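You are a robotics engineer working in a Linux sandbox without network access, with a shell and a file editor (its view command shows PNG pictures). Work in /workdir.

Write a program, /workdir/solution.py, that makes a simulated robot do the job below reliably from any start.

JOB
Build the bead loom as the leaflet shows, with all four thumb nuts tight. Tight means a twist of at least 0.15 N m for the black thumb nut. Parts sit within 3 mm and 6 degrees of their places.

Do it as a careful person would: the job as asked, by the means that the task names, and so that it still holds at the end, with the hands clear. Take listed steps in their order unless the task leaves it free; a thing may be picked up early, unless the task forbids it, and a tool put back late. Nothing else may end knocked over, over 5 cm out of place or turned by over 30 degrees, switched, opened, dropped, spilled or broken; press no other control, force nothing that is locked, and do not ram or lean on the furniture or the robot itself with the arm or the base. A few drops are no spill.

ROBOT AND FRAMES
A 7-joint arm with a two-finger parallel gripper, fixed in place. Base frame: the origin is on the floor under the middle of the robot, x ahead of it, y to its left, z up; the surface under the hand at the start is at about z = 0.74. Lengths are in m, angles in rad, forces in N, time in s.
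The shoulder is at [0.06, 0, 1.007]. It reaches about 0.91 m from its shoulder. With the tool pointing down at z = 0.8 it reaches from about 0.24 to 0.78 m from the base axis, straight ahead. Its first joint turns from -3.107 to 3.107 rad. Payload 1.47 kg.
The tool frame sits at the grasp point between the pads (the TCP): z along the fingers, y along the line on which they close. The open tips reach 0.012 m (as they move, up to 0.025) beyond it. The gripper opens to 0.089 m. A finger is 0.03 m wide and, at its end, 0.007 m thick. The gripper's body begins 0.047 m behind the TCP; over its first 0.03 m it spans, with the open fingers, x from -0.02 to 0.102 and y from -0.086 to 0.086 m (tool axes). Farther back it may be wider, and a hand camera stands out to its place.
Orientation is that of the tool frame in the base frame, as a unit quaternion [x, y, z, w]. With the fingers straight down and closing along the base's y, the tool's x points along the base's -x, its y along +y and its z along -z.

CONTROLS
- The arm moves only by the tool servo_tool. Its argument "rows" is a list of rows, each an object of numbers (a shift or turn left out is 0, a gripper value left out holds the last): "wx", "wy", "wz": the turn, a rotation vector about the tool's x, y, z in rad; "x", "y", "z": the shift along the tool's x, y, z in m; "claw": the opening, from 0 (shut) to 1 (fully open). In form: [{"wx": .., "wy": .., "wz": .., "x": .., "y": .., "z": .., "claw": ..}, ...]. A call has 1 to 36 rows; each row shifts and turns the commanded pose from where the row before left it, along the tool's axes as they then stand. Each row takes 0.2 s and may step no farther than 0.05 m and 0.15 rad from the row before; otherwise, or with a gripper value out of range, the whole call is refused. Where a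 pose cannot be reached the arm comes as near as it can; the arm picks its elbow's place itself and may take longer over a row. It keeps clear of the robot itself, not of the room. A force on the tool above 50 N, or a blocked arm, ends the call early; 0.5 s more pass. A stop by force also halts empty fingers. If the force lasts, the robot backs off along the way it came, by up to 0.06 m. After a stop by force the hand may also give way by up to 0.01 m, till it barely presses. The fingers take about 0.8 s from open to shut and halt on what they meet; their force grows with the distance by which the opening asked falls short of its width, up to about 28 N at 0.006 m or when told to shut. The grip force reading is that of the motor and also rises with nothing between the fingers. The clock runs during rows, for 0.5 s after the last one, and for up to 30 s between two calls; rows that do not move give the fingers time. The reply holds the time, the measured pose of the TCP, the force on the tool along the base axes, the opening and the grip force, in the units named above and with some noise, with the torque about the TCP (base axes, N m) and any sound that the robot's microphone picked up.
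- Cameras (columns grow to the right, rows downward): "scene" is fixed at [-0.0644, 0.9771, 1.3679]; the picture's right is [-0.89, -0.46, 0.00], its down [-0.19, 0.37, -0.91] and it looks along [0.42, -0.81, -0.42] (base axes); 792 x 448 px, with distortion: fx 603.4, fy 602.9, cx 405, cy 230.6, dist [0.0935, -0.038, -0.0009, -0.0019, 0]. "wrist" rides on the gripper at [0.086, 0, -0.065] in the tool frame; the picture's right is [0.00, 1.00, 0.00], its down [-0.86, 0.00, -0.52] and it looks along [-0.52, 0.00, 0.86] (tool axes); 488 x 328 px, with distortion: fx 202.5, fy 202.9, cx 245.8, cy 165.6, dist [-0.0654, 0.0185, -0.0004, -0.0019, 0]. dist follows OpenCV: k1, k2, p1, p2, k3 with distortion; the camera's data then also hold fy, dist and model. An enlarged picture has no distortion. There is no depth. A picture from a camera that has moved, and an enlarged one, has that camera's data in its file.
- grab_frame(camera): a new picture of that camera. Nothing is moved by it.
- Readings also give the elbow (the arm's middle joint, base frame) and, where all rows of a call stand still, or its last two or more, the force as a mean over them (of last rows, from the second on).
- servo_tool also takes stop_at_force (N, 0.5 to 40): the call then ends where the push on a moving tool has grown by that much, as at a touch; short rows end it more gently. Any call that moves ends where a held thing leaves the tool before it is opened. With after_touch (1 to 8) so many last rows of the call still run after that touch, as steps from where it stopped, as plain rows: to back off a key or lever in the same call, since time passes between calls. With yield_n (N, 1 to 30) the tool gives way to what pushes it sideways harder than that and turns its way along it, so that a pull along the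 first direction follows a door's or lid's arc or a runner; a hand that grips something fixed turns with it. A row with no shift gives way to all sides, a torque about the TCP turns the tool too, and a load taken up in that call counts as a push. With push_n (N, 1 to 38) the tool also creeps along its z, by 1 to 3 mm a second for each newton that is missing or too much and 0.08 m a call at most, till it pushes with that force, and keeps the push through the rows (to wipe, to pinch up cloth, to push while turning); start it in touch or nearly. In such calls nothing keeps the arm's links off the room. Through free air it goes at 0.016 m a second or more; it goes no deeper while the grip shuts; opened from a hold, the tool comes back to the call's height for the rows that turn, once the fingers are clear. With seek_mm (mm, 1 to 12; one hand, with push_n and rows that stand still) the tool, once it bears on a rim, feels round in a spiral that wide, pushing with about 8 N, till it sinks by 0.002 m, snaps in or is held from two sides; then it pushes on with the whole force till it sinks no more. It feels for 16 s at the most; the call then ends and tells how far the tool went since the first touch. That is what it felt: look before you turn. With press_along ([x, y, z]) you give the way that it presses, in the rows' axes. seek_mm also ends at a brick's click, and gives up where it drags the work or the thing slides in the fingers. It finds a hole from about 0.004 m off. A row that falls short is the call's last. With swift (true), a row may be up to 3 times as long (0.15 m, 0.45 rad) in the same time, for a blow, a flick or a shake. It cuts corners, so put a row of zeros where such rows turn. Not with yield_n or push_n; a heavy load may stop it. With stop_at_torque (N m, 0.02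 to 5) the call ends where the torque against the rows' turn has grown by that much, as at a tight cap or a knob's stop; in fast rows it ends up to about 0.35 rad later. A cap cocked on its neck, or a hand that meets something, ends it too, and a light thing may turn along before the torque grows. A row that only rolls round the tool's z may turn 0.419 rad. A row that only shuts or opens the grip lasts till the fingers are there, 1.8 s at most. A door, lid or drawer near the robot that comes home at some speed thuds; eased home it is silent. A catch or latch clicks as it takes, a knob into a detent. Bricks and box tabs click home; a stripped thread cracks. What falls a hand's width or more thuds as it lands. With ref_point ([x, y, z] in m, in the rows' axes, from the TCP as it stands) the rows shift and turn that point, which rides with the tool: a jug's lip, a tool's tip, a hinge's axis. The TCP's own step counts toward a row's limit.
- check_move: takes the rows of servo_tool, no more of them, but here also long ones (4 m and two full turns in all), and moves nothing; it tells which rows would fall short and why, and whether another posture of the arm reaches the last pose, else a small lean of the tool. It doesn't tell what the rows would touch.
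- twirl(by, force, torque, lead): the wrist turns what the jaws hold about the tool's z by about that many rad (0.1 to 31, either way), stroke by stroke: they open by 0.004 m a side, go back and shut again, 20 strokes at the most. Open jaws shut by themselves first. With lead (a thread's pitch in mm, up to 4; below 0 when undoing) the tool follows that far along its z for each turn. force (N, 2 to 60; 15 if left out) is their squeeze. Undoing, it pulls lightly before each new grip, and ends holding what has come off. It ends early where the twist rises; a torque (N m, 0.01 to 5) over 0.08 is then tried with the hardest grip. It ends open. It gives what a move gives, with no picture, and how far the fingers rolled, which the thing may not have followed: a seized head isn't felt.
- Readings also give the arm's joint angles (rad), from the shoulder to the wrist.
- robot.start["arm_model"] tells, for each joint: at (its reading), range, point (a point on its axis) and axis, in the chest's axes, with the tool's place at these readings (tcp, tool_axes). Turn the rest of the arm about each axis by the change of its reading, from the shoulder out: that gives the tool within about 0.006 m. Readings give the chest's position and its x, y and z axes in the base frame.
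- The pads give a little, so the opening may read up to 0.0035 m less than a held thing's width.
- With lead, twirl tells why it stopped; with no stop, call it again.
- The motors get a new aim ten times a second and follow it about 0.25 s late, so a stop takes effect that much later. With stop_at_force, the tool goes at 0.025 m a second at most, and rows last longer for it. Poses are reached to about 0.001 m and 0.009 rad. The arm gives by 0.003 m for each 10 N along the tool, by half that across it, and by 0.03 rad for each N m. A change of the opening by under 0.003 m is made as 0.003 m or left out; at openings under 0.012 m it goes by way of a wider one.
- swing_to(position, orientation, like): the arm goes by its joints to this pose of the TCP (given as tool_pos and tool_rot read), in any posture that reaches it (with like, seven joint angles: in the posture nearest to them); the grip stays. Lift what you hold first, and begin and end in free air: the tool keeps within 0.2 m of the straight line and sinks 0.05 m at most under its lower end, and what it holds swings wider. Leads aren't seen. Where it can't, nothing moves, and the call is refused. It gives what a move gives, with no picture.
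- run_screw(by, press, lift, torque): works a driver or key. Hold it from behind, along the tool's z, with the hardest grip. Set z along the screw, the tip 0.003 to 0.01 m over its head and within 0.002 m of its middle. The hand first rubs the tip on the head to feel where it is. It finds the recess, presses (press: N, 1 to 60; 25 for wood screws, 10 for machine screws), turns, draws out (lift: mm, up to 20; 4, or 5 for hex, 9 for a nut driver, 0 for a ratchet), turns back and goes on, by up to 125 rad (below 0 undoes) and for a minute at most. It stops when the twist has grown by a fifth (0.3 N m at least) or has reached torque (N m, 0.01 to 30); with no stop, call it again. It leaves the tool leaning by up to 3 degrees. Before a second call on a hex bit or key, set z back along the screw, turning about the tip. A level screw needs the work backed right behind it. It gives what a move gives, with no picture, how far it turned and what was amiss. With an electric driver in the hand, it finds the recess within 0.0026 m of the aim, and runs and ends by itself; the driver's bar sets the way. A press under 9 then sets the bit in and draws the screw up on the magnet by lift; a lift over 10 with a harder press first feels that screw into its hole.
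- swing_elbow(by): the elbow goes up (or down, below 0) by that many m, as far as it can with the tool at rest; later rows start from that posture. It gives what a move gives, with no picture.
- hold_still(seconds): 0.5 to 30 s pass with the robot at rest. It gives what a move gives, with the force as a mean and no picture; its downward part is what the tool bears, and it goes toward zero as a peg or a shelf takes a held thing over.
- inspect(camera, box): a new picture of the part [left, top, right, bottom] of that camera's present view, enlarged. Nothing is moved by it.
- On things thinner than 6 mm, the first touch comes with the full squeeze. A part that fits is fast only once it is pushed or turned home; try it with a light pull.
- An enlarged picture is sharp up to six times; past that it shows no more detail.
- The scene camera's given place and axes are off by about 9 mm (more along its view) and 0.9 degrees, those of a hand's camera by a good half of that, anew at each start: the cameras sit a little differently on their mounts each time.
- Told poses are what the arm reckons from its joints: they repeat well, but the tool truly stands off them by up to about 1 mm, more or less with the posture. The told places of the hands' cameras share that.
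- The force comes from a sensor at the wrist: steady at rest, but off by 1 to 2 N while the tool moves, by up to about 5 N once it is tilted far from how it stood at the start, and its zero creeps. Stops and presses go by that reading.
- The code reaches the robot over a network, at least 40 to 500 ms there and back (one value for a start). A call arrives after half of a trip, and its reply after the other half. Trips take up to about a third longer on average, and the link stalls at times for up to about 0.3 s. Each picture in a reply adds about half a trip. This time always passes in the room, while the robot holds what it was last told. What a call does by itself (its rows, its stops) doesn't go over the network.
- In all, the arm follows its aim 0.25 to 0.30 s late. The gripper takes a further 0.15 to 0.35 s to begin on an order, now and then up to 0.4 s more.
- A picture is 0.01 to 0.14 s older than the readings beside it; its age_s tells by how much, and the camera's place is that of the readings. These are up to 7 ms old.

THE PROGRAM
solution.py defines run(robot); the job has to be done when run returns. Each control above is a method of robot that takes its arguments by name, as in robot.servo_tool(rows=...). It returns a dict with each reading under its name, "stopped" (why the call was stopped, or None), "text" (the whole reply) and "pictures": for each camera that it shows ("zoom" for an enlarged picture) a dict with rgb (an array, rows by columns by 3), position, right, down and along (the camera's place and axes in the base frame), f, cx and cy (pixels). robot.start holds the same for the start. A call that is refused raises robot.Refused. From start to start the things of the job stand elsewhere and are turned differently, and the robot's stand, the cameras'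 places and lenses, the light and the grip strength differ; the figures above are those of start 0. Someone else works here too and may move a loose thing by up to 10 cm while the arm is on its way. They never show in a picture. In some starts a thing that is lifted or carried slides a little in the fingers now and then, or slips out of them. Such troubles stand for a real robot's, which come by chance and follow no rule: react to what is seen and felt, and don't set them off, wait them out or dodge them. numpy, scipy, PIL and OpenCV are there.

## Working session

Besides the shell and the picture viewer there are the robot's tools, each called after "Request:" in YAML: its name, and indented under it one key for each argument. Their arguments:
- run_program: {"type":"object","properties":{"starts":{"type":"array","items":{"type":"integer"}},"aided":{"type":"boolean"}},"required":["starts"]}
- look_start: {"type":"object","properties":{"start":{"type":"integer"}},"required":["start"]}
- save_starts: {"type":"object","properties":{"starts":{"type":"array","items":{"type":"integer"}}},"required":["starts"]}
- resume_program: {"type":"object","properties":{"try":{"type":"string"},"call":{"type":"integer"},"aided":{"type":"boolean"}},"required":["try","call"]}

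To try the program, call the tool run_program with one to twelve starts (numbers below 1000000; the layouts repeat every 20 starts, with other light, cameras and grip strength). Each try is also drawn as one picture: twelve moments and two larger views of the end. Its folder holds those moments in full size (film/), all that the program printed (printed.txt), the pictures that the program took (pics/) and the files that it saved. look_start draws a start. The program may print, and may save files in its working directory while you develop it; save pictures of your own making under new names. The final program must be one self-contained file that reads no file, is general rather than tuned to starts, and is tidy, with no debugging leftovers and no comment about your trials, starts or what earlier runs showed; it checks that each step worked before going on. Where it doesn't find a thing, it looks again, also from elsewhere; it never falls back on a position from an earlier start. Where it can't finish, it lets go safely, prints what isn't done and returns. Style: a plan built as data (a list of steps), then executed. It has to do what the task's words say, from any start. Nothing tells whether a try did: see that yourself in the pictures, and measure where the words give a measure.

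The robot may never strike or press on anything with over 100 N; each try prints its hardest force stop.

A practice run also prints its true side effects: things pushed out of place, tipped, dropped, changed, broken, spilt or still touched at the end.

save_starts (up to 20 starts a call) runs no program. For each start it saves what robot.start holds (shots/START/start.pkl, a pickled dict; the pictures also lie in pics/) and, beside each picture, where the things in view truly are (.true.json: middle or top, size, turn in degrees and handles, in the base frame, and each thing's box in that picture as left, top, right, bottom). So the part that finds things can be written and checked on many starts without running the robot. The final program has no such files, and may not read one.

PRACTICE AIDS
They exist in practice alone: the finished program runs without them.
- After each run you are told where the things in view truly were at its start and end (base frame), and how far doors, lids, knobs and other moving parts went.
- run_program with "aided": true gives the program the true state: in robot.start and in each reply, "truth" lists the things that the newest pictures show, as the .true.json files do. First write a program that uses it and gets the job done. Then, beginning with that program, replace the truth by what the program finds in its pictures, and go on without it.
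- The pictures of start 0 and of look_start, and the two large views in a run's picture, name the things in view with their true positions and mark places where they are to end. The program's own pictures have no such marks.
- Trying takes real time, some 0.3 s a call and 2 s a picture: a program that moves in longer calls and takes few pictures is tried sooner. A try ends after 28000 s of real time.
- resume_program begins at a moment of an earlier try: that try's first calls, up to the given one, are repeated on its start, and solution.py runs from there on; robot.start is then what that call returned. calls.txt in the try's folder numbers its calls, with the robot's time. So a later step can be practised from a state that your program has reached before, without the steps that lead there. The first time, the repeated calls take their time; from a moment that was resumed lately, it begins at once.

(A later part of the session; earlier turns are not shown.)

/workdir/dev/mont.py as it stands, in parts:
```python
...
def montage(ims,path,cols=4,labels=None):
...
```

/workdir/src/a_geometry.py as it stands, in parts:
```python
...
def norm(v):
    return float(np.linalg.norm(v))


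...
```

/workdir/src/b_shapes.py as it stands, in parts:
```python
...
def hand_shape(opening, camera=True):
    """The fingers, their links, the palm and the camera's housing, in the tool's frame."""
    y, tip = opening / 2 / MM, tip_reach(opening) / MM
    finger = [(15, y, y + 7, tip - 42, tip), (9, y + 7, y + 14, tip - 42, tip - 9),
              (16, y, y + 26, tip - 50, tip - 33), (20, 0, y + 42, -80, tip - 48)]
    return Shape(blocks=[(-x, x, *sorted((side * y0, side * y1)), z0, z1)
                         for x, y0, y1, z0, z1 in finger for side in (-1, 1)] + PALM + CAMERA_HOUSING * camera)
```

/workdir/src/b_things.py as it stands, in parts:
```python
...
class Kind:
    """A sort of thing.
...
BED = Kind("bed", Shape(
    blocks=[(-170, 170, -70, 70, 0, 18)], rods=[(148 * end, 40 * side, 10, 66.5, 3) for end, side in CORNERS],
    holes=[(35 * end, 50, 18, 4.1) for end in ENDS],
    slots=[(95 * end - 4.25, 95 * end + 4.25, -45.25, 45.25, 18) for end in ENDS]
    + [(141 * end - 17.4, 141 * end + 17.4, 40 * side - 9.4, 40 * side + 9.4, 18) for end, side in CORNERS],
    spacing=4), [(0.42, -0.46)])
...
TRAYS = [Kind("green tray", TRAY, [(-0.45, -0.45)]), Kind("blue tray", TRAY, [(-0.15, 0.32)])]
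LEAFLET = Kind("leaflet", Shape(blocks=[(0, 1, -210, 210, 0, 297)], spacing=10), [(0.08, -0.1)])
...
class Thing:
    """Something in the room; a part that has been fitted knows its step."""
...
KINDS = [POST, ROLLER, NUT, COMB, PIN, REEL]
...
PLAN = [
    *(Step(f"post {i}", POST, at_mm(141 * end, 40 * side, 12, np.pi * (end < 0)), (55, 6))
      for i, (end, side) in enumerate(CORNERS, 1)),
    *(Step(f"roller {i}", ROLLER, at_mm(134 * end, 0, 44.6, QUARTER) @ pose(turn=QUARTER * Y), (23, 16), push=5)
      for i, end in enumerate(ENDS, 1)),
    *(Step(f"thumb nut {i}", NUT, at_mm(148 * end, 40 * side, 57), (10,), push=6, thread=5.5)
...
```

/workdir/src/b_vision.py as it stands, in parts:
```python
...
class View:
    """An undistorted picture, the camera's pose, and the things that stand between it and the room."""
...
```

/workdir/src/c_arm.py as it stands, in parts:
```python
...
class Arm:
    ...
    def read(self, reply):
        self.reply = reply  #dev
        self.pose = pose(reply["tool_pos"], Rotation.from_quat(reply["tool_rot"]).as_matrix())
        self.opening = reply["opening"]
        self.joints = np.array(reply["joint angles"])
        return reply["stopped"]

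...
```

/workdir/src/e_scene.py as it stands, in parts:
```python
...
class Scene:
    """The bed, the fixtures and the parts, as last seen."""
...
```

```bash
cd /workdir; cat src/g_job.py; cat dev/hooks.py; cat dev/x_drops.py; ls dev runs | head -150
```

```text
# ---------------------------------------------------------------- the job

TRIES = 9
HELD = (2 * MM, 1.5 * MM, 0.5 * MM, 0.006, 0.02, 0.006)
SLID = (4 * MM, 1.5 * MM, 4 * MM, 0.02, 0.2, 0.02)
SEATED = (0.8 * MM, 0.8 * MM, 0.6 * MM, 0.01, 0.01, 0.02)


class Job(Worker):
    """Carries out the steps of the plan."""

    # ------------------------------------------------------------ choosing

    def choose(self, step):
        """The part to take next and its move; the flag tells whether that move ends on the step's seat."""
        scene, seat = self.scene, self.scene.seat(step)
        for stray in scene.strays():
            move = stray.kind is not step.kind and self.staging(stray, off_bed=True)
            if move:
                return stray, move, False
        parts = sorted(scene.loose(step.kind), key=lambda part: (part not in scene.strays(), norm(part.middle - seat[:3, 3])))
        if step.red:
            parts = [max(parts, key=lambda part: part.redness)]
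        for part in parts:
            ends = [seat @ turn for turn in part.kind.turns]
            move = self.planner.transfer(part, ends, scene.things(part))
            tippy = part.kind.berth is not None
            if move and (tippy or move.place.cost < 4 or part.kind.rest_of(part.pose) == 0):
                return part, move, True
            staging = self.staging(part)
            if staging or move:
                return part, staging or move, not staging
        raise Mishap(f"no way to take a {step.kind.name}", parts[0].middle)

    def staging(self, part, off_bed=False):
        """A move that sets the part down in a free place, in the handiest rest that can be reached."""
        scene = self.scene
        spots = [spot for spot in scene.free_spots(part) if not off_bed or spot[2] < scene.bed.pose[2, 3] + 2 * FELT]
        for rest, _ in part.kind.rests:
            moves = [self.planner.transfer(part, [pose(spot) @ spin @ part.kind.resting(rest) @ turn for spin in SPINS
                                                  for turn in part.kind.turns], scene.things(part)) for spot in spots[:3]]
            if any(moves):
                return min(filter(None, moves), key=lambda move: move.cost)
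        return None

    # ------------------------------------------------------------ taking and letting go

    def take(self, part, move):
        """Looks at the part once more and grips it."""
        arm, scene, grip = self.arm, self.scene, move.grip
        turn, planned = inv(part.pose) @ move.pick.pose, Thing(part.kind, part.pose)
        self.travel(move.pick.pose @ grip.pose, move.pick.opening)
        view = self.snap(part.skin, 2.6)
        score = scene.follow_part(part, [view]) if nearest_views([view], part.middle, 1) else 1.0
        note("  seen %.2f" % score, (part.middle - planned.middle) / MM, "polar", arm.polar(arm.pose)[3:], "joints", arm.joints)  #dev
        show("pick", [view], [part], scene.things())  #dev
        if score < CERTAIN:
            scene.parts.remove(part)
            raise Mishap(f"the {part.kind.name} is not where it was", part.middle)
        tool = part.pose @ turn @ grip.pose
        if clearance(hand_shape(move.pick.opening), tool, scene.things(part)) < 0 or norm(part.middle - planned.middle) > 4 * MM:
            raise Mishap(f"the {part.kind.name} has moved")
        self.go([shifted(tool, (arm.aim[2, 3] - tool[2, 3] - 4 * MM) * Z)], trust=1.0)
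        if self.lower(tool) and arm.pose[2, 3] > tool[2, 3] + 2 * MM:
            raise Mishap(f"the hand met something on its way to the {part.kind.name}", part.middle)
        arm.grip(0)
        error = inv(tool) @ arm.pose
        note("  grip", arm.opening / MM, "error", error[:3, 3] / MM, arm.reply["contact_force"])  #dev
        self.load, self.width = part, grip.width
        self.hold = inv(grip.pose @ pose(error[:3, 3] * (1, 0, 1), rotvec(error) * Y))
        self.check_load()

    def release(self, opening):
        self.load = None
        self.arm.grip(opening)
        self.arm.aim = self.arm.pose
        self.rise()

    def set_down(self, move):
        part, goal = self.load, move.place.pose @ inv(self.hold)
        self.travel(goal)
        self.sight_load(self.snap(part.skin, 2.3))
        self.go([shifted(move.place.pose @ inv(self.hold), 0.012 * Z)], step=0.015)
        self.lower(shifted(move.place.pose @ inv(self.hold), -6 * MM * Z), [6 * MM], force=3.0)
        note("  set down", (part.pose - move.place.pose)[:3, 3] / MM)  #dev
        part.pose = move.place.pose
        self.release(move.place.opening)

    # ------------------------------------------------------------ fitting

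    def sight_load(self, view):
        """Measures how the part sits in the fingers: about as it was taken, or else slid and swung."""
        part, tool = self.load, self.arm.pose
        pads = tool @ pose((tip_reach(self.width) - 6 * MM) * Z)
        T, share = fit(part.shape, part.pose, [view], HELD, pivot=pads)
        slides = [pads @ pose((x, 0, z), swing * Y) @ inv(pads) @ part.pose
                  for swing in (0, -0.15, 0.15, -0.35, 0.35) for z in (0, 5 * MM, 10 * MM) for x in (0, -4 * MM, 4 * MM)]
        slid, slid_share = best_fit(part.shape, slides, [view], SLID, pivot=pads, enough=0.78)
        note("  held %.2f" % share, (inv(tool) @ T - self.hold)[:3, 3] / MM, np.degrees(rotvec(inv(tool) @ T @ inv(self.hold))),  #dev
             "slid %.2f" % slid_share, (inv(tool) @ slid - self.hold)[:3, 3] / MM, np.degrees(rotvec(inv(tool) @ slid @ inv(self.hold))))  #dev
        if max(share, slid_share) > 0.4:
            part.pose = slid if slid_share > share + 0.06 else T
            self.hold = inv(tool) @ part.pose

    def sight(self, step):
        """Measures the held part and the bed under it in one picture."""
        scene, part = self.scene, self.load
        seat = scene.seat(step)[:3, 3]
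        view = self.snap(np.vstack([part.skin, seat + grid(0.02, 0.02)]), 2.3)
        self.sight_load(view)
        tracked = scene.track_bed(view, seat, scene.parts)
        show("sight", [view], [part, scene.bed], scene.parts)  #dev
        return tracked

    def find_bed(self):
        views = [view for angles in SEARCH_VIEWS for view in self.look_at(self.scene.bed.middle, *angles)]
        if not self.scene.relocate_bed(views):
            raise Mishap("the bed cannot be made out")

    def height(self, step, part=None):
        """How far the part, by default the held one, is above its seat, in mm."""
        return misfit(part or self.load, self.scene.seat(step))[1] / MM

    def bear_down(self, step, force):
        """Lowers the held part straight toward its seat until that takes this force."""
        below = 4 + force
        marks = (*step.rims, step.thread, self.height(step))
        self.lower(shifted(self.arm.aim, -(self.height(step) + below) * MM * Z), [(mark + below) * MM for mark in marks], force)
        note("  bear", force, "%.1f" % self.height(step), self.arm.reply["contact_force"], self.arm.reply["stopped"] is not None)  #dev

    def push_home(self, step):
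        """Pushes the held part down, feeling round for its guide where it is stuck; tells whether it got in."""
        entered = (step.rims[-1] + step.thread) / 2
        self.bear_down(step, 4.0)
        for _ in range(3):
            if self.height(step) > step.thread + 1.2:
                self.bear_down(step, step.push)
            stuck = self.height(step)
            if stuck < entered:
                break
            self.check_load(self.arm.seek())
            note("  seek %.1f" % self.height(step), self.arm.reply["stopped"], self.arm.reply["time_s"])  #dev
            self.bear_down(step, 3.0)
            if self.height(step) > stuck - 1.5:
                break
        return -6 < self.height(step) < entered

    def insert(self, step, turn):
        """Brings the held part over its seat and down into it."""
        def goal(height):
            return shifted(self.scene.seat(step) @ turn @ inv(self.hold), height * MM * Z)

        for _ in range(3):
            self.travel(goal(0))
            if not self.sight(step):
                self.find_bed()
                self.travel(goal(0))
            self.go([goal((self.arm.aim - goal(2))[2, 3] / MM), goal(step.rims[0] + 10)], step=0.015)
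            self.sight(step)
            self.go([goal(step.rims[0] + 6)], trust=1.0)
            note("  above", self.arm.pose[:3, :3].T @ (self.arm.pose - goal(step.rims[0] + 6))[:3, 3] / MM)  #dev
            self.arm.follow([goal(step.rims[0] + 5)])
            if self.push_home(step):
                return
        raise Mishap(f"the {step.kind.name} does not go into its place")

    def tighten(self, step):
        """Runs the nut down until the twist asked for is reached."""
        part, arm = self.load, self.arm
        on_stud = shifted(self.scene.seat(step), self.height(step) * MM * Z)
        tool = self.planner.turning_pose(on_stud @ from_above(5.5) @ pose(-tip_reach(NUT_WIDTH) * Z), self.scene.leaflet)
        if norm((tool - arm.pose)[:3, 3]) > 4 * MM or norm(rotvec(inv(tool) @ arm.pose) * (1, 1, 0.1)) > 0.04:
            self.release(max(self.width, NUT_WIDTH) + 0.012)
            self.travel(tool)
            self.lower(tool)
            note("  regrip", (arm.pose - tool)[:3, 3] / MM)  #dev
            self.hold = inv(arm.pose) @ on_stud
        self.load = None
        note("  twirl from", arm.joints)  #dev
        for _ in range(6):
            stopped = arm.screw(NUT_TORQUE)
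            part.pose = arm.pose @ self.hold
            note("  twirl %.1f" % self.height(step, part), stopped, self.arm.reply["time_s"], self.arm.reply["text"][-330:].replace("\n", " | "))  #dev
            if stopped and ("torque" in stopped or "nothing" in stopped):
                return "torque" in stopped and self.height(step, part) < 2.5
        return False

    def seated(self, part, views):
        """Whether the views show the part on its seat."""
        others, seat = self.scene.around(part.middle, part), self.scene.seat(part.step)
        T, share = fit(part.shape, part.pose, views, SEATED, others, (5, 3, 2))
        free, free_share = best_fit(part.shape, [shifted(part.pose, height * MM * Z) for height in (0, 4, 8)], views,
                                    (3 * MM, 3 * MM, 3 * MM, 0.05, 0.05, 0.05), others, enough=1.0)
        aside, above, angle = misfit(Thing(part.kind, free), seat)
        note("  seated %.2f free %.2f" % (share, free_share), np.array([aside / MM, above / MM, np.degrees(angle)]))  #dev
        show("seated", views, [Thing(part.kind, T)], others)  #dev
        return share > 0.45 and (free_share < share + 0.1 or (np.hypot(aside, above) < 3 * MM and angle < 0.1))

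    def fit_part(self, step, part, move):
        scene = self.scene
        turn = inv(scene.seat(step)) @ move.place.pose
        aside, above, angle = misfit(part, scene.seat(step))
        engaged = aside < 2 * MM and above < (step.rims[-1] - 1) * MM and angle < 0.08
        self.take(part, move)
        if not (engaged and self.push_home(step)):
            self.insert(step, turn)
        tight = not step.thread or self.tighten(step)
        part.pose, part.step = scene.seat(step) @ turn, step
        self.release(max(move.place.opening, self.arm.opening))
        view = self.snap(np.vstack([part.skin, scene.seat(step)[:3, 3] + grid(0.02, 0.02)]), 2.3)
        scene.track_bed(view, part.middle, scene.parts)
        if not (tight and self.seated(part, [view])):
            scene.parts.remove(part)
            raise Mishap(f"the {part.kind.name} is not seated", part.middle)

    # ------------------------------------------------------------ the plan

    def free_hand(self):
        """Sets down what the hand holds, opens it and lifts it clear."""
        part = self.load
        if part is None:
            self.arm.grip(self.arm.opening + 6 * MM)
            return self.rise()
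        self.rise()
        for spot in self.scene.free_spots(part)[:1]:
            self.travel(shifted(self.arm.aim, (spot - part.middle) * (1, 1, 0)))
        self.lower(shifted(self.arm.aim, (TABLE - 5 * MM - part.skin[:, 2].min()) * Z))
        self.scene.parts.remove(part)
        self.release(self.width + 8 * MM)

    def recover(self, mishap):
        """Frees the hand after a mishap; returns the place that needs a look, if any."""
        part = self.load
        self.free_hand()
        if self.arm.tangled():
            note("  tangled", self.arm.joints)  #dev
            self.go_home()
        return part.middle if part else mishap.near

    def carry_out(self, step):
        note("==", step.name, self.arm.reply["time_s"])  #dev
        trouble = None
        for _ in range(TRIES):
            try:
                self.search(self.recover(trouble) if trouble else None)
                trouble = None
                if step not in self.scene.open_steps():
                    return
                part, move, final = self.choose(step)
                note("  move", final, "cost %.1f %.1f %.1f" % (move.grip.cost, move.pick.cost, move.place.cost), "width", move.grip.width, move.pick.opening, move.place.opening)  #dev
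                if final:
                    return self.fit_part(step, part, move)
                self.take(part, move)
                self.set_down(move)
            except Mishap as mishap:
                note("  MISHAP", mishap, mishap.near, self.arm.reply["time_s"])  #dev
                trouble = mishap
        raise Unfinished(f"{step.name}: {trouble}")

    def review(self):
        """Looks the loom over, and reopens the steps whose parts are not on their seats."""
        scene = self.scene
        views = [view for shift, *angles in BED_VIEWS
                 for view in self.look_at(apply(scene.bed.pose, (0, 0, BED_TOP)) + shift * scene.frame()[:3, 1], *angles)]
        scene.relocate_bed(views)
        for part in scene.fitted():
            note("review", part.step.name)  #dev
            if not self.seated(part, nearest_views(views, part.middle, 3)):
                scene.parts.remove(part)

    def build(self):
        self.survey()
        for _ in range(3):
            for step in self.scene.open_steps():
                self.carry_out(step)
            self.review()
            if not self.scene.open_steps():
                return


def run(robot):
    job = Job(robot)
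    try:
        job.build()
    except (Mishap, Unfinished, robot.Refused) as reason:
        print("Stopped:", reason)
        with contextlib.suppress(Mishap, robot.Refused):
            job.free_hand()
    left = [step.name for step in job.scene.open_steps()]
    print("Not done: " + ", ".join(left) if left else "The loom is built.")
    note("END", job.arm.reply["time_s"], left)  #dev


# dev hooks
import time as _time
np.set_printoptions(precision=2, suppress=True, linewidth=200)
_LOG = open("log.txt", "w")
_IMS = []
def note(*a):
    print(*[np.round(x, 3) if isinstance(x, (float, np.floating)) else x for x in a], file=_LOG, flush=True)
def _overlay(v, bodies, others=()):
    im = v.rgb.copy()
    for b in bodies:
        P, n = v.outline(b.shape, b.pose); P = P[v.shows(P, [o for o in others if o is not b])]
        im[v.pixels(P)] = (0, 255, 255)
    return im
def show(tag, views, bodies, others=()):
    for v in views:
        _IMS.append(0)
        cv2.imwrite(f"v{len(_IMS):03d}_{tag}.jpg", _overlay(v, bodies, others)[..., ::-1], [cv2.IMWRITE_JPEG_QUALITY, 92])
import pickle
def _vd(v): return dict(rgb=v.rgb, camera=v.camera, told=v.told, f=v.focal, middle=v.middle, screens=[(s.pose, s.opening) for s in v.screens])
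_snap = Worker.snap
def _snap2(self, *a, **k):
    v = _snap(self, *a, **k)
    for s in v.screens: s.opening = round(self.arm.opening, 3)
    v.truth = self._last.get("truth")
    return v
Worker.snap = _snap2
def _state(s): return dict(mount=s.mount, bed=s.bed.pose, leaflet=s.leaflet.pose, trays=[t.pose for t in s.trays],
                           parts=[(p.kind.name, p.pose, p.step.name if p.step else None) for p in s.parts])
_NAMES = {"post": "post", "roller": "roller", "thumb nut": "nut", "comb": "comb", "pin": "pin", "reel": "thread reel"}
def _build(self):
    insp = self.robot.inspect
    job = self
    class R:
        def __getattr__(s, k): return getattr(job._robot, k)
        def inspect(s, **k):
            job._last = insp(**k); return job._last
    self._robot, self.robot = self.robot, R()
    rng = np.random.default_rng(int(self._robot.start["pictures"]["scene"]["rgb"].sum()) % 100000)
    self.survey()
    scene, arm = self.scene, self.arm
    nfit = [0, 0, 4, 6, 6, 10][rng.integers(6)]
    Job.tighten = lambda self, step: True
    for k, step in enumerate(PLAN):
        try:
            if not scene.loose(step.kind): continue
            step.red = False
            part, move, final = self.choose(step)
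            if k < nfit:
                try: self.fit_part(step, part, move)
                except Mishap as m:
                    note("mishap", m); self.free_hand()
                continue
            self.take(part, move); self.rise()
            things, bulk = self.obstacles(), self.bulk()
            end = lifted(move.place.pose @ inv(self.hold), bulk, safe_height(things))
            path = self.planner.route(end, hand_shape(round(arm.opening, 3)), bulk, things)
            cut = int(np.clip(rng.uniform(-0.25, 1.1), 0, 1) * len(path))
            if cut: self.go(path[:cut], step=0.024)
            self.load = None; scene.parts.remove(part)
            arm.follow(path[cut:cut + 2] + [(path[cut:cut + 2] or [arm.aim])[-1]] * 3, step=0.024, opening=self.width + 5 * MM)
            near = scene.on_floor(apply(arm.pose @ self.hold, part.shape.middle))
            views = [view for angles in SEARCH_VIEWS for view in self.look_at(near, *angles)]
            scene.relocate_bed(views)
            truth = {(t["name"], tuple(t["centre"])): t for v in views for t in v.truth or []}
            known = [p.middle for p in scene.parts if p.kind is part.kind] + getattr(self, "_dropped", {}).get(part.kind, [])
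            mine = [t for t in truth.values() if _NAMES[part.kind.name] in t["name"] and all(norm(np.array(t["centre"]) - m) > 0.008 for m in known)]
            close, t = [], None
            if mine:
                t = min(mine, key=lambda t: norm(np.array(t["centre"]) - near))
                c = np.array(t["centre"])
                self.__dict__.setdefault("_dropped", {}).setdefault(part.kind, []).append(c)
                for roll, slant in ((1.4, 0.6), (0.0, 0.4), (-1.4, 0.6)) if c[2] > 0.7 else ():
                    T = self.planner.viewpoint(c, self.obstacles(), roll, slant, 0.22, [self.bulk()])
                    if T is not None:
                        self.travel(T, FULL_OPENING)
                        close.append(self.snap(c + 1.2 * part.shape.radius * np.vstack([np.eye(3), -np.eye(3)]), 2.6))
            note("DROP", step.name, cut, len(path), near, t)
            pickle.dump(dict(kind=part.kind.name, near=near, truth=t, all=list(truth.values()), state=_state(scene),
                             views=[_vd(v) for v in views], close=[_vd(v) for v in close]), open(f"drop{k:02d}.pkl", "wb"))
        except Mishap as m:
            note("mishap", m)
            with contextlib.suppress(Mishap): self.recover(m)
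Job.build = _build
Scene.strays = lambda self: []
dev:
base.py
coarse.py
e1.py
e2.py
e3.py
ed.py
fake.py
he6.pkl
he6b.pkl
hooks.py
k1.py
k2.py
lg.py
lib.py
m1.py
m2.py
m3.pkl
m3.py
m4.py
m5.py
m6.py
m7.py
m8.py
mj.py
mont.py
p1.py
p1b.py
p2.py
ref.pkl
s1.py
s2.py
s3.py
src_v1
sum.py
sv.py
t1.py
v1.py
v2.py
v3.py
v4.py
v5.py
v6.py
vis0.py
x_drops.py
x_subset.py

runs:
002_start2
003_start2
004_start2
005_start0
006_start0
007_start0
008_start12
008_start17
008_start2
008_start7
009_start20
009_start21
009_start23
009_start24
009_start25
009_start26
009_start28
009_start30
009_start33
009_start35
009_start36
009_start39
010_start0
010_start1
010_start10
010_start15
011_start2
011_start3
011_start4
011_start5
011_start6
011_start8
012_start5
013_start40
013_start41
013_start42
013_start43
013_start44
013_start45
013_start46
013_start47
013_start48
013_start49
013_start50
013_start51
014_start52
014_start53
014_start54
014_start55
014_start56
014_start57
014_start58
014_start59
015_start60
015_start61
015_start62
015_start63
015_start64
015_start65
015_start66
015_start67
015_start68
015_start69
015_start70
015_start71
```

View /workdir/start0/pics/000_scene.png

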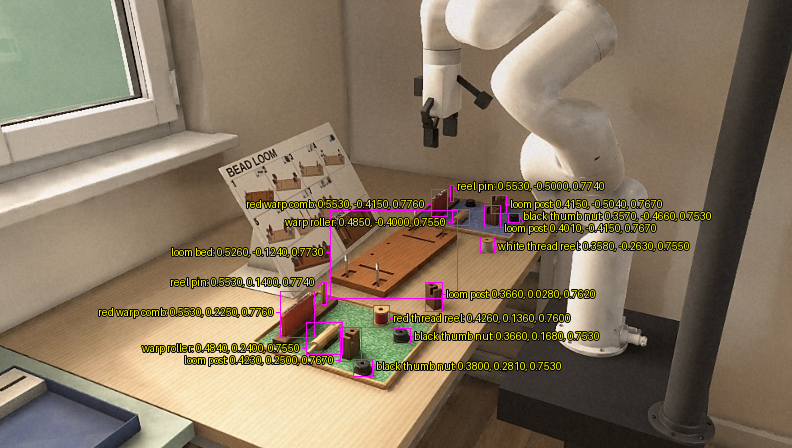

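```bash
cd /workdir; cat dev/mont.py dev/sv.py dev/lib.py dev/ed.py dev/sum.py dev/mj.py; tail -5 runs/015_start71/log.txt; cat runs/015_start71/printed.txt | tail; tail -5 runs/015_start71/calls.txt
```

```text
import sys,pickle,numpy as np
from PIL import Image, ImageDraw
def montage(ims,path,cols=4,labels=None):
    w=max(i.shape[1] for i in ims);h=max(i.shape[0] for i in ims)
    W=Image.new('RGB',(w*cols,h*((len(ims)+cols-1)//cols)))
    d=ImageDraw.Draw(W)
    for i,im in enumerate(ims):
        W.paste(Image.fromarray(im),((i%cols)*w,(i//cols)*h))
        if labels: d.text(((i%cols)*w+3,(i//cols)*h+2),str(labels[i]),fill=(255,255,0),stroke_width=1,stroke_fill=(0,0,0))
    W.save(path)
import os
os.environ.setdefault('SRC','a_geometry b_shapes b_vision b_things c_arm d_plan e_scene')
exec(open('/workdir/dev/lib.py').read())
import json
def note(*a): print(*[np.round(x,3) if isinstance(x,(float,np.floating)) else x for x in a])
def loadpic(f):
    j=json.load(open(f[:-4]+'.json'));j['rgb']=cv2.imread(f)[...,::-1].copy();return j
def survey_of(d,n=11):
    F=sorted(glob.glob(d+'/pics/*_zoom.png'));P=[loadpic(f) for f in F[:n+1]]
    w=loadpic(d+'/pics/000_wrist.png')
    lens=pose((.086,0,-.065),np.array([[0,1,0],[-.857,0,-.515],[-.515,0,.857]]).T)
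    V=[]
    for p in P[1:]:
        if abs(p['f']-P[1]['f'])>1 or abs(p['cy']-P[1]['cy'])>1: break
        v=View(p);v.screens=[Thing(Kind('hand',hand_shape(.089,False)),v.told@inv(lens))];V.append(v)
    return View(P[0]),V
def ortho(v,T,xs,ys,z):
    P=np.stack(np.meshgrid(xs,ys),-1);P=np.dstack([P,np.full(P.shape[:2],z)])*MM
    return cv2.remap(v.rgb,v.project(apply(T,P)).astype(np.float32),None,cv2.INTER_CUBIC)
import sys,pickle,glob,time,os
sys.path.insert(0,'/workdir/dev')
from mont import montage
for _f in os.environ.get('SRC','a_geometry b_shapes b_vision b_things c_arm d_plan').split(): exec(compile(open(f'/workdir/src/{_f}.py').read(),_f,'exec'))
np.set_printoptions(precision=3,suppress=True,linewidth=170)
def overlay(v,bodies,sc=1,others=()):
    im=cv2.resize(v.rgb,None,fx=sc,fy=sc,interpolation=cv2.INTER_CUBIC)
    for b in bodies:
        P,n=v.outline(b.shape,b.pose);P=P[v.shows(P,[o for o in others if o is not b])]
        for u in v.project(P):
            x,y=np.round((u+.5)*sc-.5).astype(int); im[y,x]=(0,255,255)
            if sc>1: im[y:y+2,x:x+2]=(0,255,255)
    return im
def truth_body(t):
    n=t['name'];x,y,z=t['centre'];a=np.radians(t['yaw']);f=t['foot_top_z'][0]
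    if n=='warp roller': return Thing(ROLLER,flat(x,y,.7555,a+np.pi/2)@pose(turn=(0,np.pi/2,0)))
    s={'loom bed':BED,'loom post':POST,'red warp comb':COMB,'reel pin':PIN,'red thread reel':REEL,'white thread reel':REEL,'black thumb nut':NUT}[n]
    return Thing(s,flat(x,y,f,a))
SETS=sorted(glob.glob('/workdir/runs/00[89]*/log.pkl'))
def undist(pic):
    K=np.array([[pic['f'],0,pic['cx']],[0,pic['fy'],pic['cy']],[0,0,1]]); K2=K.copy(); K2[1,1]=pic['f']
    return dict(pic,rgb=cv2.undistort(pic['rgb'],K,np.array(pic['dist']),None,K2))
def sub(f,a,b,n=1):
    f='/workdir/src/'+f+'.py'
    s=open(f).read(); assert s.count(a)>=1,(f,a); open(f,'w').write(s.replace(a,b,n))
import sys,glob,re
for d in sorted(glob.glob(f'/workdir/runs/{sys.argv[1]}_*'),key=lambda d:int(d.split('start')[1])):
    L=open(d+'/log.txt').read().split('\n');step=''
    print('####',d.split('/')[-1],open(d+'/printed.txt').read().strip()[-200:].replace('\n',' | '))
    for l in L:
        if l.startswith('=='): step=l[3:]
        if re.search('MISHAP|STOP|seek|gone|END|regrip|move False|no viewpoint|DROP',l) or ('adopt' in l and step): print('  ',step,'|',l.strip()[:150])
import sys,glob,cv2
sys.path.insert(0,'/workdir/dev')
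from mont import montage
d=sys.argv[1];sel=[]
for a in sys.argv[2:]:
    if '-' in a: x,y=map(int,a.split('-'));sel+=range(x,y+1)
    else: sel.append(int(a))
F=[glob.glob(f'{d}/v{i:03d}_*.jpg') for i in sel];F=[f[0] for f in F if f]
montage([cv2.imread(f)[...,::-1].copy() for f in F],'/workdir/pics/c.png',3,labels=[f.split('/')[-1][:-4] for f in F])
sketch [0.48 0.59 0.57 0.76]
no viewpoint [ 0.48 -0.06  0.74] 0.0 -0.25
END 44.0 ['post 1', 'post 2', 'post 3', 'post 4', 'roller 1', 'roller 2', 'thumb nut 1', 'thumb nut 2', 'thumb nut 3', 'thumb nut 4', 'comb 1', 'comb 2', 'pin 1', 'pin 2', 'red reel', 'white reel']
Stopped: it found no way there; nothing moved
Not done: post 1, post 2, post 3, post 4, roller 1, roller 2, thumb nut 1, thumb nut 2, thumb nut 3, thumb nut 4, comb 1, comb 2, pin 1, pin 2, red reel, white reel
19 37.3 s inspect
20 39.3 s servo_tool
21 39.4 s inspect
22 43.2 s servo_tool
23 44.0 s servo_tool
```

```bash
cd /workdir; cat > dev/dr.py <<'E'
import os
os.environ.setdefault('SRC','a_geometry b_shapes b_vision b_things c_arm d_plan e_scene')
exec(open('/workdir/dev/lib.py').read())
def note(*a): pass
DROPS=sorted(glob.glob('/workdir/runs/015_*/drop*.pkl'))
KN={k.name:k for k in KINDS}
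def mkview(d):
    R=d['told'][:3,:3]
    v=View(dict(right=R[:,0],down=R[:,1],along=R[:,2],position=d['told'][:3,3],f=d['f'],cx=d['middle'][0],cy=d['middle'][1],rgb=d['rgb']))
    v.camera=d['camera'];v.screens=[Thing(Kind('hand',hand_shape(o,False)),T) for T,o in d['screens']]
    return v
def mkscene(s):
    sc=Scene();sc.mount=s['mount'];sc.bed=Thing(BED,s['bed']);sc.leaflet=Thing(LEAFLET,s['leaflet'])
    sc.trays=[Thing(k,T) for k,T in zip(TRAYS,s['trays'])]
    SN={st.name:st for st in PLAN}
    sc.parts=[Thing(KN[k],T,SN.get(st)) for k,T,st in s['parts']]
    return sc
def load(f):
    d=pickle.load(open(f,'rb'));d['views']=[mkview(v) for v in d['views']];d['close']=[mkview(v) for v in d['close']];d['scene']=mkscene(d['state']);d['id']=f.split('start')[1][:2]+'.'+f[-6:-4]
    return d
E
cat > dev/d1.py <<'E'
exec(open('/workdir/dev/dr.py').read())
print(len(DROPS))
for f in DROPS:
    d=pickle.load(open(f,'rb'));t=d['truth']
    print(f.split('start')[1][:2]+'.'+f[-6:-4],d['kind'][:5],len(d['views']),len(d['close']),None if t is None else (t['centre'],{k:v for k,v in t.items() if k in('yaw','tilt')}, 'dist %.0f'%(1000*norm((np.array(t['centre'])-d['near'])[:2]))))
print(t)
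E
python dev/d1.py
```

```text
95
60.06 thumb 3 3 ([0.468, 0.077, 0.748], {'yaw': 149.0, 'tilt': 0}, 'dist 54')
60.07 thumb 3 3 ([0.574, 0.022, 0.811], {'yaw': -170.0, 'tilt': 0}, 'dist 1')
60.08 thumb 3 3 ([0.375, -0.445, 0.753], {'yaw': 178.0, 'tilt': 0}, 'dist 41')
60.09 thumb 3 0 None
60.10 comb 3 3 ([0.598, 0.13, 0.757], {'yaw': 1.0, 'tilt': 83}, 'dist 97')
60.11 comb 3 3 ([0.553, -0.41, 0.781], {'yaw': -1.0, 'tilt': 7}, 'dist 38')
60.13 pin 3 3 ([0.647, -0.198, 0.744], {'yaw': -177.0, 'tilt': 90}, 'dist 72')
60.14 reel 3 3 ([0.574, -0.091, 0.773], {'yaw': 140.0, 'tilt': 0}, 'dist 0')
60.15 reel 3 3 ([0.384, -0.256, 0.755], {'yaw': -90.0, 'tilt': 0}, 'dist 46')
61.06 thumb 3 3 ([0.279, 0.376, 0.811], {'yaw': -59.0, 'tilt': 0}, 'dist 1')
61.07 thumb 3 3 ([0.288, 0.474, 0.753], {'yaw': -60.0, 'tilt': 144}, 'dist 53')
61.08 thumb 3 0 None
61.09 thumb 3 3 ([0.557, 0.185, 0.753], {'yaw': 160.0, 'tilt': 108}, 'dist 36')
61.10 comb 3 3 ([0.351, 0.545, 0.754], {'yaw': 135.0, 'tilt': 100}, 'dist 90')
61.11 comb 3 3 ([0.626, 0.258, 0.752], {'yaw': 142.0, 'tilt': 77}, 'dist 56')
61.13 pin 3 3 ([0.583, 0.275, 0.762], {'yaw': 49.0, 'tilt': 90}, 'dist 10')
61.14 reel 3 3 ([0.425, 0.377, 0.773], {'yaw': -83.0, 'tilt': 0}, 'dist 1')
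61.15 reel 3 3 ([0.639, 0.112, 0.761], {'yaw': -37.0, 'tilt': 83}, 'dist 63')
62.11 comb 3 3 ([0.48, 0.389, 0.762], {'yaw': 33.0, 'tilt': 90}, 'dist 29')
62.12 pin 3 3 ([0.527, 0.461, 0.744], {'yaw': -41.0, 'tilt': 90}, 'dist 74')
62.13 pin 3 3 ([0.842, 0.154, 0.784], {'yaw': -22.0, 'tilt': 0}, 'dist 70')
62.14 reel 3 3 ([0.406, 0.499, 0.755], {'yaw': -49.0, 'tilt': 0}, 'dist 58')
62.15 reel 3 3 ([0.792, 0.136, 0.76], {'yaw': -39.0, 'tilt': 0}, 'dist 53')
63.10 comb 3 3 ([0.263, 0.622, 0.749], {'yaw': 15.0, 'tilt': 90}, 'dist 73')
63.11 comb 3 3 ([0.679, 0.302, 0.786], {'yaw': 70.0, 'tilt': 0}, 'dist 35')
63.12 pin 3 3 ([0.344, 0.653, 0.784], {'yaw': -72.0, 'tilt': 0}, 'dist 66')
63.13 pin 3 3 ([0.755, 0.264, 0.784], {'yaw': -32.0, 'tilt': 0}, 'dist 44')
63.14 reel 3 3 ([0.232, 0.668, 0.763], {'yaw': 30.0, 'tilt': 107}, 'dist 183')
63.15 reel 3 3 ([0.642, 0.36, 0.755], {'yaw': -19.0, 'tilt': 0}, 'dist 38')
64.06 thumb 3 3 ([0.252, 0.491, 0.748], {'yaw': 67.0, 'tilt': 0}, 'dist 26')
64.07 thumb 3 3 ([0.088, 0.565, 0.753], {'yaw': -81.0, 'tilt': 0}, 'dist 18')
64.08 thumb 3 0 None
64.09 thumb 3 3 ([0.546, 0.119, 0.753], {'yaw': -68.0, 'tilt': 0}, 'dist 45')
64.10 comb 3 3 ([0.199, 0.655, 0.786], {'yaw': 39.0, 'tilt': 0}, 'dist 19')
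64.13 pin 3 3 ([0.387, 0.566, 0.744], {'yaw': -134.0, 'tilt': 90}, 'dist 126')
64.14 reel 3 3 ([0.197, 0.433, 0.754], {'yaw': 20.0, 'tilt': 90}, 'dist 70')
65.06 thumb 3 3 ([0.33, 0.449, 0.753], {'yaw': 60.0, 'tilt': 0}, 'dist 124')
65.07 thumb 3 3 ([0.431, 0.461, 0.748], {'yaw': -165.0, 'tilt': 180}, 'dist 82')
65.08 thumb 3 3 ([0.634, 0.017, 0.753], {'yaw': -32.0, 'tilt': 0}, 'dist 47')
65.09 thumb 3 0 None
65.11 comb 3 3 ([0.72, 0.083, 0.754], {'yaw': -38.0, 'tilt': 89}, 'dist 58')
65.12 pin 3 3 ([0.498, 0.498, 0.744], {'yaw': -113.0, 'tilt': 90}, 'dist 59')
65.13 pin 3 3 ([0.72, 0.277, 0.744], {'yaw': 34.0, 'tilt': 90}, 'dist 82')
65.15 reel 3 3 ([0.787, 0.042, 0.76], {'yaw': -29.0, 'tilt': 0}, 'dist 41')
66.10 comb 3 3 ([0.648, 0.137, 0.752], {'yaw': 32.0, 'tilt': 84}, 'dist 47')
66.11 comb 3 3 ([0.377, 0.371, 0.762], {'yaw': 92.0, 'tilt': 90}, 'dist 25')
66.12 pin 3 3 ([0.291, 0.536, 0.761], {'yaw': -140.0, 'tilt': 90}, 'dist 66')
66.13 pin 3 3 ([0.378, 0.328, 0.785], {'yaw': 13.0, 'tilt': 0}, 'dist 46')
66.14 reel 3 3 ([0.238, 0.42, 0.754], {'yaw': 11.0, 'tilt': 90}, 'dist 68')
66.15 reel 3 3 ([0.654, 0.062, 0.76], {'yaw': -22.0, 'tilt': 0}, 'dist 60')
67.00 post 3 3 ([0.55, 0.02, 0.757], {'yaw': 118.0, 'tilt': 90}, 'dist 64')
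67.01 post 3 3 ([0.595, 0.223, 0.775], {'yaw': -150.0, 'tilt': 90}, 'dist 40')
67.02 post 3 3 ([0.337, 0.161, 0.774], {'yaw': -145.0, 'tilt': 0}, 'dist 1')
67.03 post 3 3 ([0.34, 0.296, 0.757], {'yaw': -60.0, 'tilt': 90}, 'dist 77')
67.04 rolle 3 3 ([0.611, 0.006, 0.756], {'yaw': 174.0, 'tilt': 90}, 'dist 123')
67.05 rolle 3 3 ([0.213, 0.418, 0.756], {'yaw': 61.0, 'tilt': 90}, 'dist 86')
67.07 thumb 3 3 ([0.618, 0.14, 0.748], {'yaw': -73.0, 'tilt': 0}, 'dist 41')
67.09 thumb 3 0 None
67.10 comb 3 3 ([0.656, 0.187, 0.769], {'yaw': 40.0, 'tilt': 0}, 'dist 55')
67.11 comb 3 3 ([0.408, 0.216, 0.787], {'yaw': -112.0, 'tilt': 0}, 'dist 26')
67.12 pin 3 3 ([0.792, 0.032, 0.784], {'yaw': -47.0, 'tilt': 0}, 'dist 55')
67.13 pin 3 3 ([0.363, 0.278, 0.744], {'yaw': 12.0, 'tilt': 90}, 'dist 101')
67.14 reel 3 3 ([0.431, 0.436, 0.754], {'yaw': -79.0, 'tilt': 90}, 'dist 65')
67.15 reel 3 3 ([0.577, 0.098, 0.754], {'yaw': 108.0, 'tilt': 90}, 'dist 113')
68.06 thumb 3 3 ([0.403, 0.532, 0.748], {'yaw': -152.0, 'tilt': 0}, 'dist 106')
68.07 thumb 3 0 None
68.08 thumb 3 3 ([0.642, 0.01, 0.769], {'yaw': 89.0, 'tilt': 0}, 'dist 58')
68.09 thumb 3 3 ([0.315, 0.388, 0.748], {'yaw': -73.0, 'tilt': 0}, 'dist 57')
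68.10 comb 3 3 ([0.743, 0.159, 0.786], {'yaw': 44.0, 'tilt': 0}, 'dist 70')
68.11 comb 3 3 ([0.461, 0.505, 0.744], {'yaw': 100.0, 'tilt': 90}, 'dist 59')
68.12 pin 3 3 ([0.794, 0.143, 0.759], {'yaw': -47.0, 'tilt': 98}, 'dist 77')
68.13 pin 3 3 ([0.43, 0.496, 0.752], {'yaw': 46.0, 'tilt': 90}, 'dist 20')
68.14 reel 3 3 ([0.397, 0.359, 0.755], {'yaw': 157.0, 'tilt': 0}, 'dist 35')
68.15 reel 3 3 ([0.666, 0.201, 0.754], {'yaw': -14.0, 'tilt': 90}, 'dist 77')
69.04 rolle 3 3 ([0.201, 0.619, 0.756], {'yaw': 1.0, 'tilt': 90}, 'dist 72')
69.05 rolle 3 3 ([0.688, 0.301, 0.753], {'yaw': -119.0, 'tilt': 95}, 'dist 83')
69.06 thumb 3 3 ([0.253, 0.486, 0.757], {'yaw': 106.0, 'tilt': 15}, 'dist 4')
69.07 thumb 3 3 ([0.163, 0.577, 0.753], {'yaw': -29.0, 'tilt': 0}, 'dist 66')
69.08 thumb 3 3 ([0.5, 0.203, 0.753], {'yaw': -25.0, 'tilt': 108}, 'dist 61')
69.09 thumb 3 0 None
69.10 comb 3 3 ([0.734, 0.333, 0.751], {'yaw': -111.0, 'tilt': 103}, 'dist 61')
69.14 reel 3 3 ([0.323, 0.563, 0.76], {'yaw': 143.0, 'tilt': 0}, 'dist 56')
70.00 post 3 3 ([0.301, -0.276, 0.749], {'yaw': -88.0, 'tilt': 90}, 'dist 95')
70.01 post 3 3 ([0.387, -0.218, 0.749], {'yaw': -93.0, 'tilt': 90}, 'dist 108')
70.02 post 3 3 ([0.452, 0.146, 0.767], {'yaw': 92.0, 'tilt': 0}, 'dist 60')
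70.03 post 3 3 ([0.402, 0.218, 0.754], {'yaw': 54.0, 'tilt': 90}, 'dist 61')
70.04 rolle 3 3 ([0.492, -0.386, 0.757], {'yaw': 73.0, 'tilt': 94}, 'dist 44')
70.05 rolle 3 3 ([0.437, 0.221, 0.756], {'yaw': 36.0, 'tilt': 90}, 'dist 68')
70.07 thumb 3 3 ([0.408, -0.382, 0.753], {'yaw': -64.0, 'tilt': 0}, 'dist 141')
70.10 comb 3 3 ([0.545, -0.388, 0.767], {'yaw': 27.0, 'tilt': 79}, 'dist 12')
70.11 comb 3 3 ([0.496, -0.013, 0.782], {'yaw': -84.0, 'tilt': 7}, 'dist 2')
70.12 pin 3 3 ([0.548, 0.079, 0.759], {'yaw': -47.0, 'tilt': 76}, 'dist 28')
70.13 pin 3 3 ([0.587, -0.484, 0.756], {'yaw': -89.0, 'tilt': 75}, 'dist 56')
70.14 reel 3 3 ([0.494, 0.035, 0.773], {'yaw': 94.0, 'tilt': 0}, 'dist 57')
70.15 reel 3 3 ([0.507, -0.301, 0.754], {'yaw': 7.0, 'tilt': 90}, 'dist 68')
{'name': 'white thread reel', 'centre': [0.507, -0.301, 0.754], 'size': [0.031, 0.031, 0.03], 'yaw': 7.0, 'tilt': 90, 'foot_top_z': [0.734, 0.775]}
```

```bash
cd /workdir; cat > dev/d2.py <<'E'
exec(open('/workdir/dev/dr.py').read())
kinds=sys.argv[1].split(',');ims=[];lab=[]
for f in DROPS:
    d=pickle.load(open(f,'rb'))
    if d['kind'][:5] in kinds and d['close']:
        for i in map(int,sys.argv[2]):
            ims.append(cv2.resize(d['close'][i]['rgb'],None,fx=.66,fy=.66,interpolation=cv2.INTER_AREA));lab.append(f.split('start')[1][:2]+'.'+f[-6:-4]+' %s'%d['truth']['tilt'])
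montage(ims,'/workdir/pics/c.png',5,lab);print(len(ims),ims[0].shape)
E
python dev/d2.py comb 0
```

```text
18 (216, 322, 3)
```

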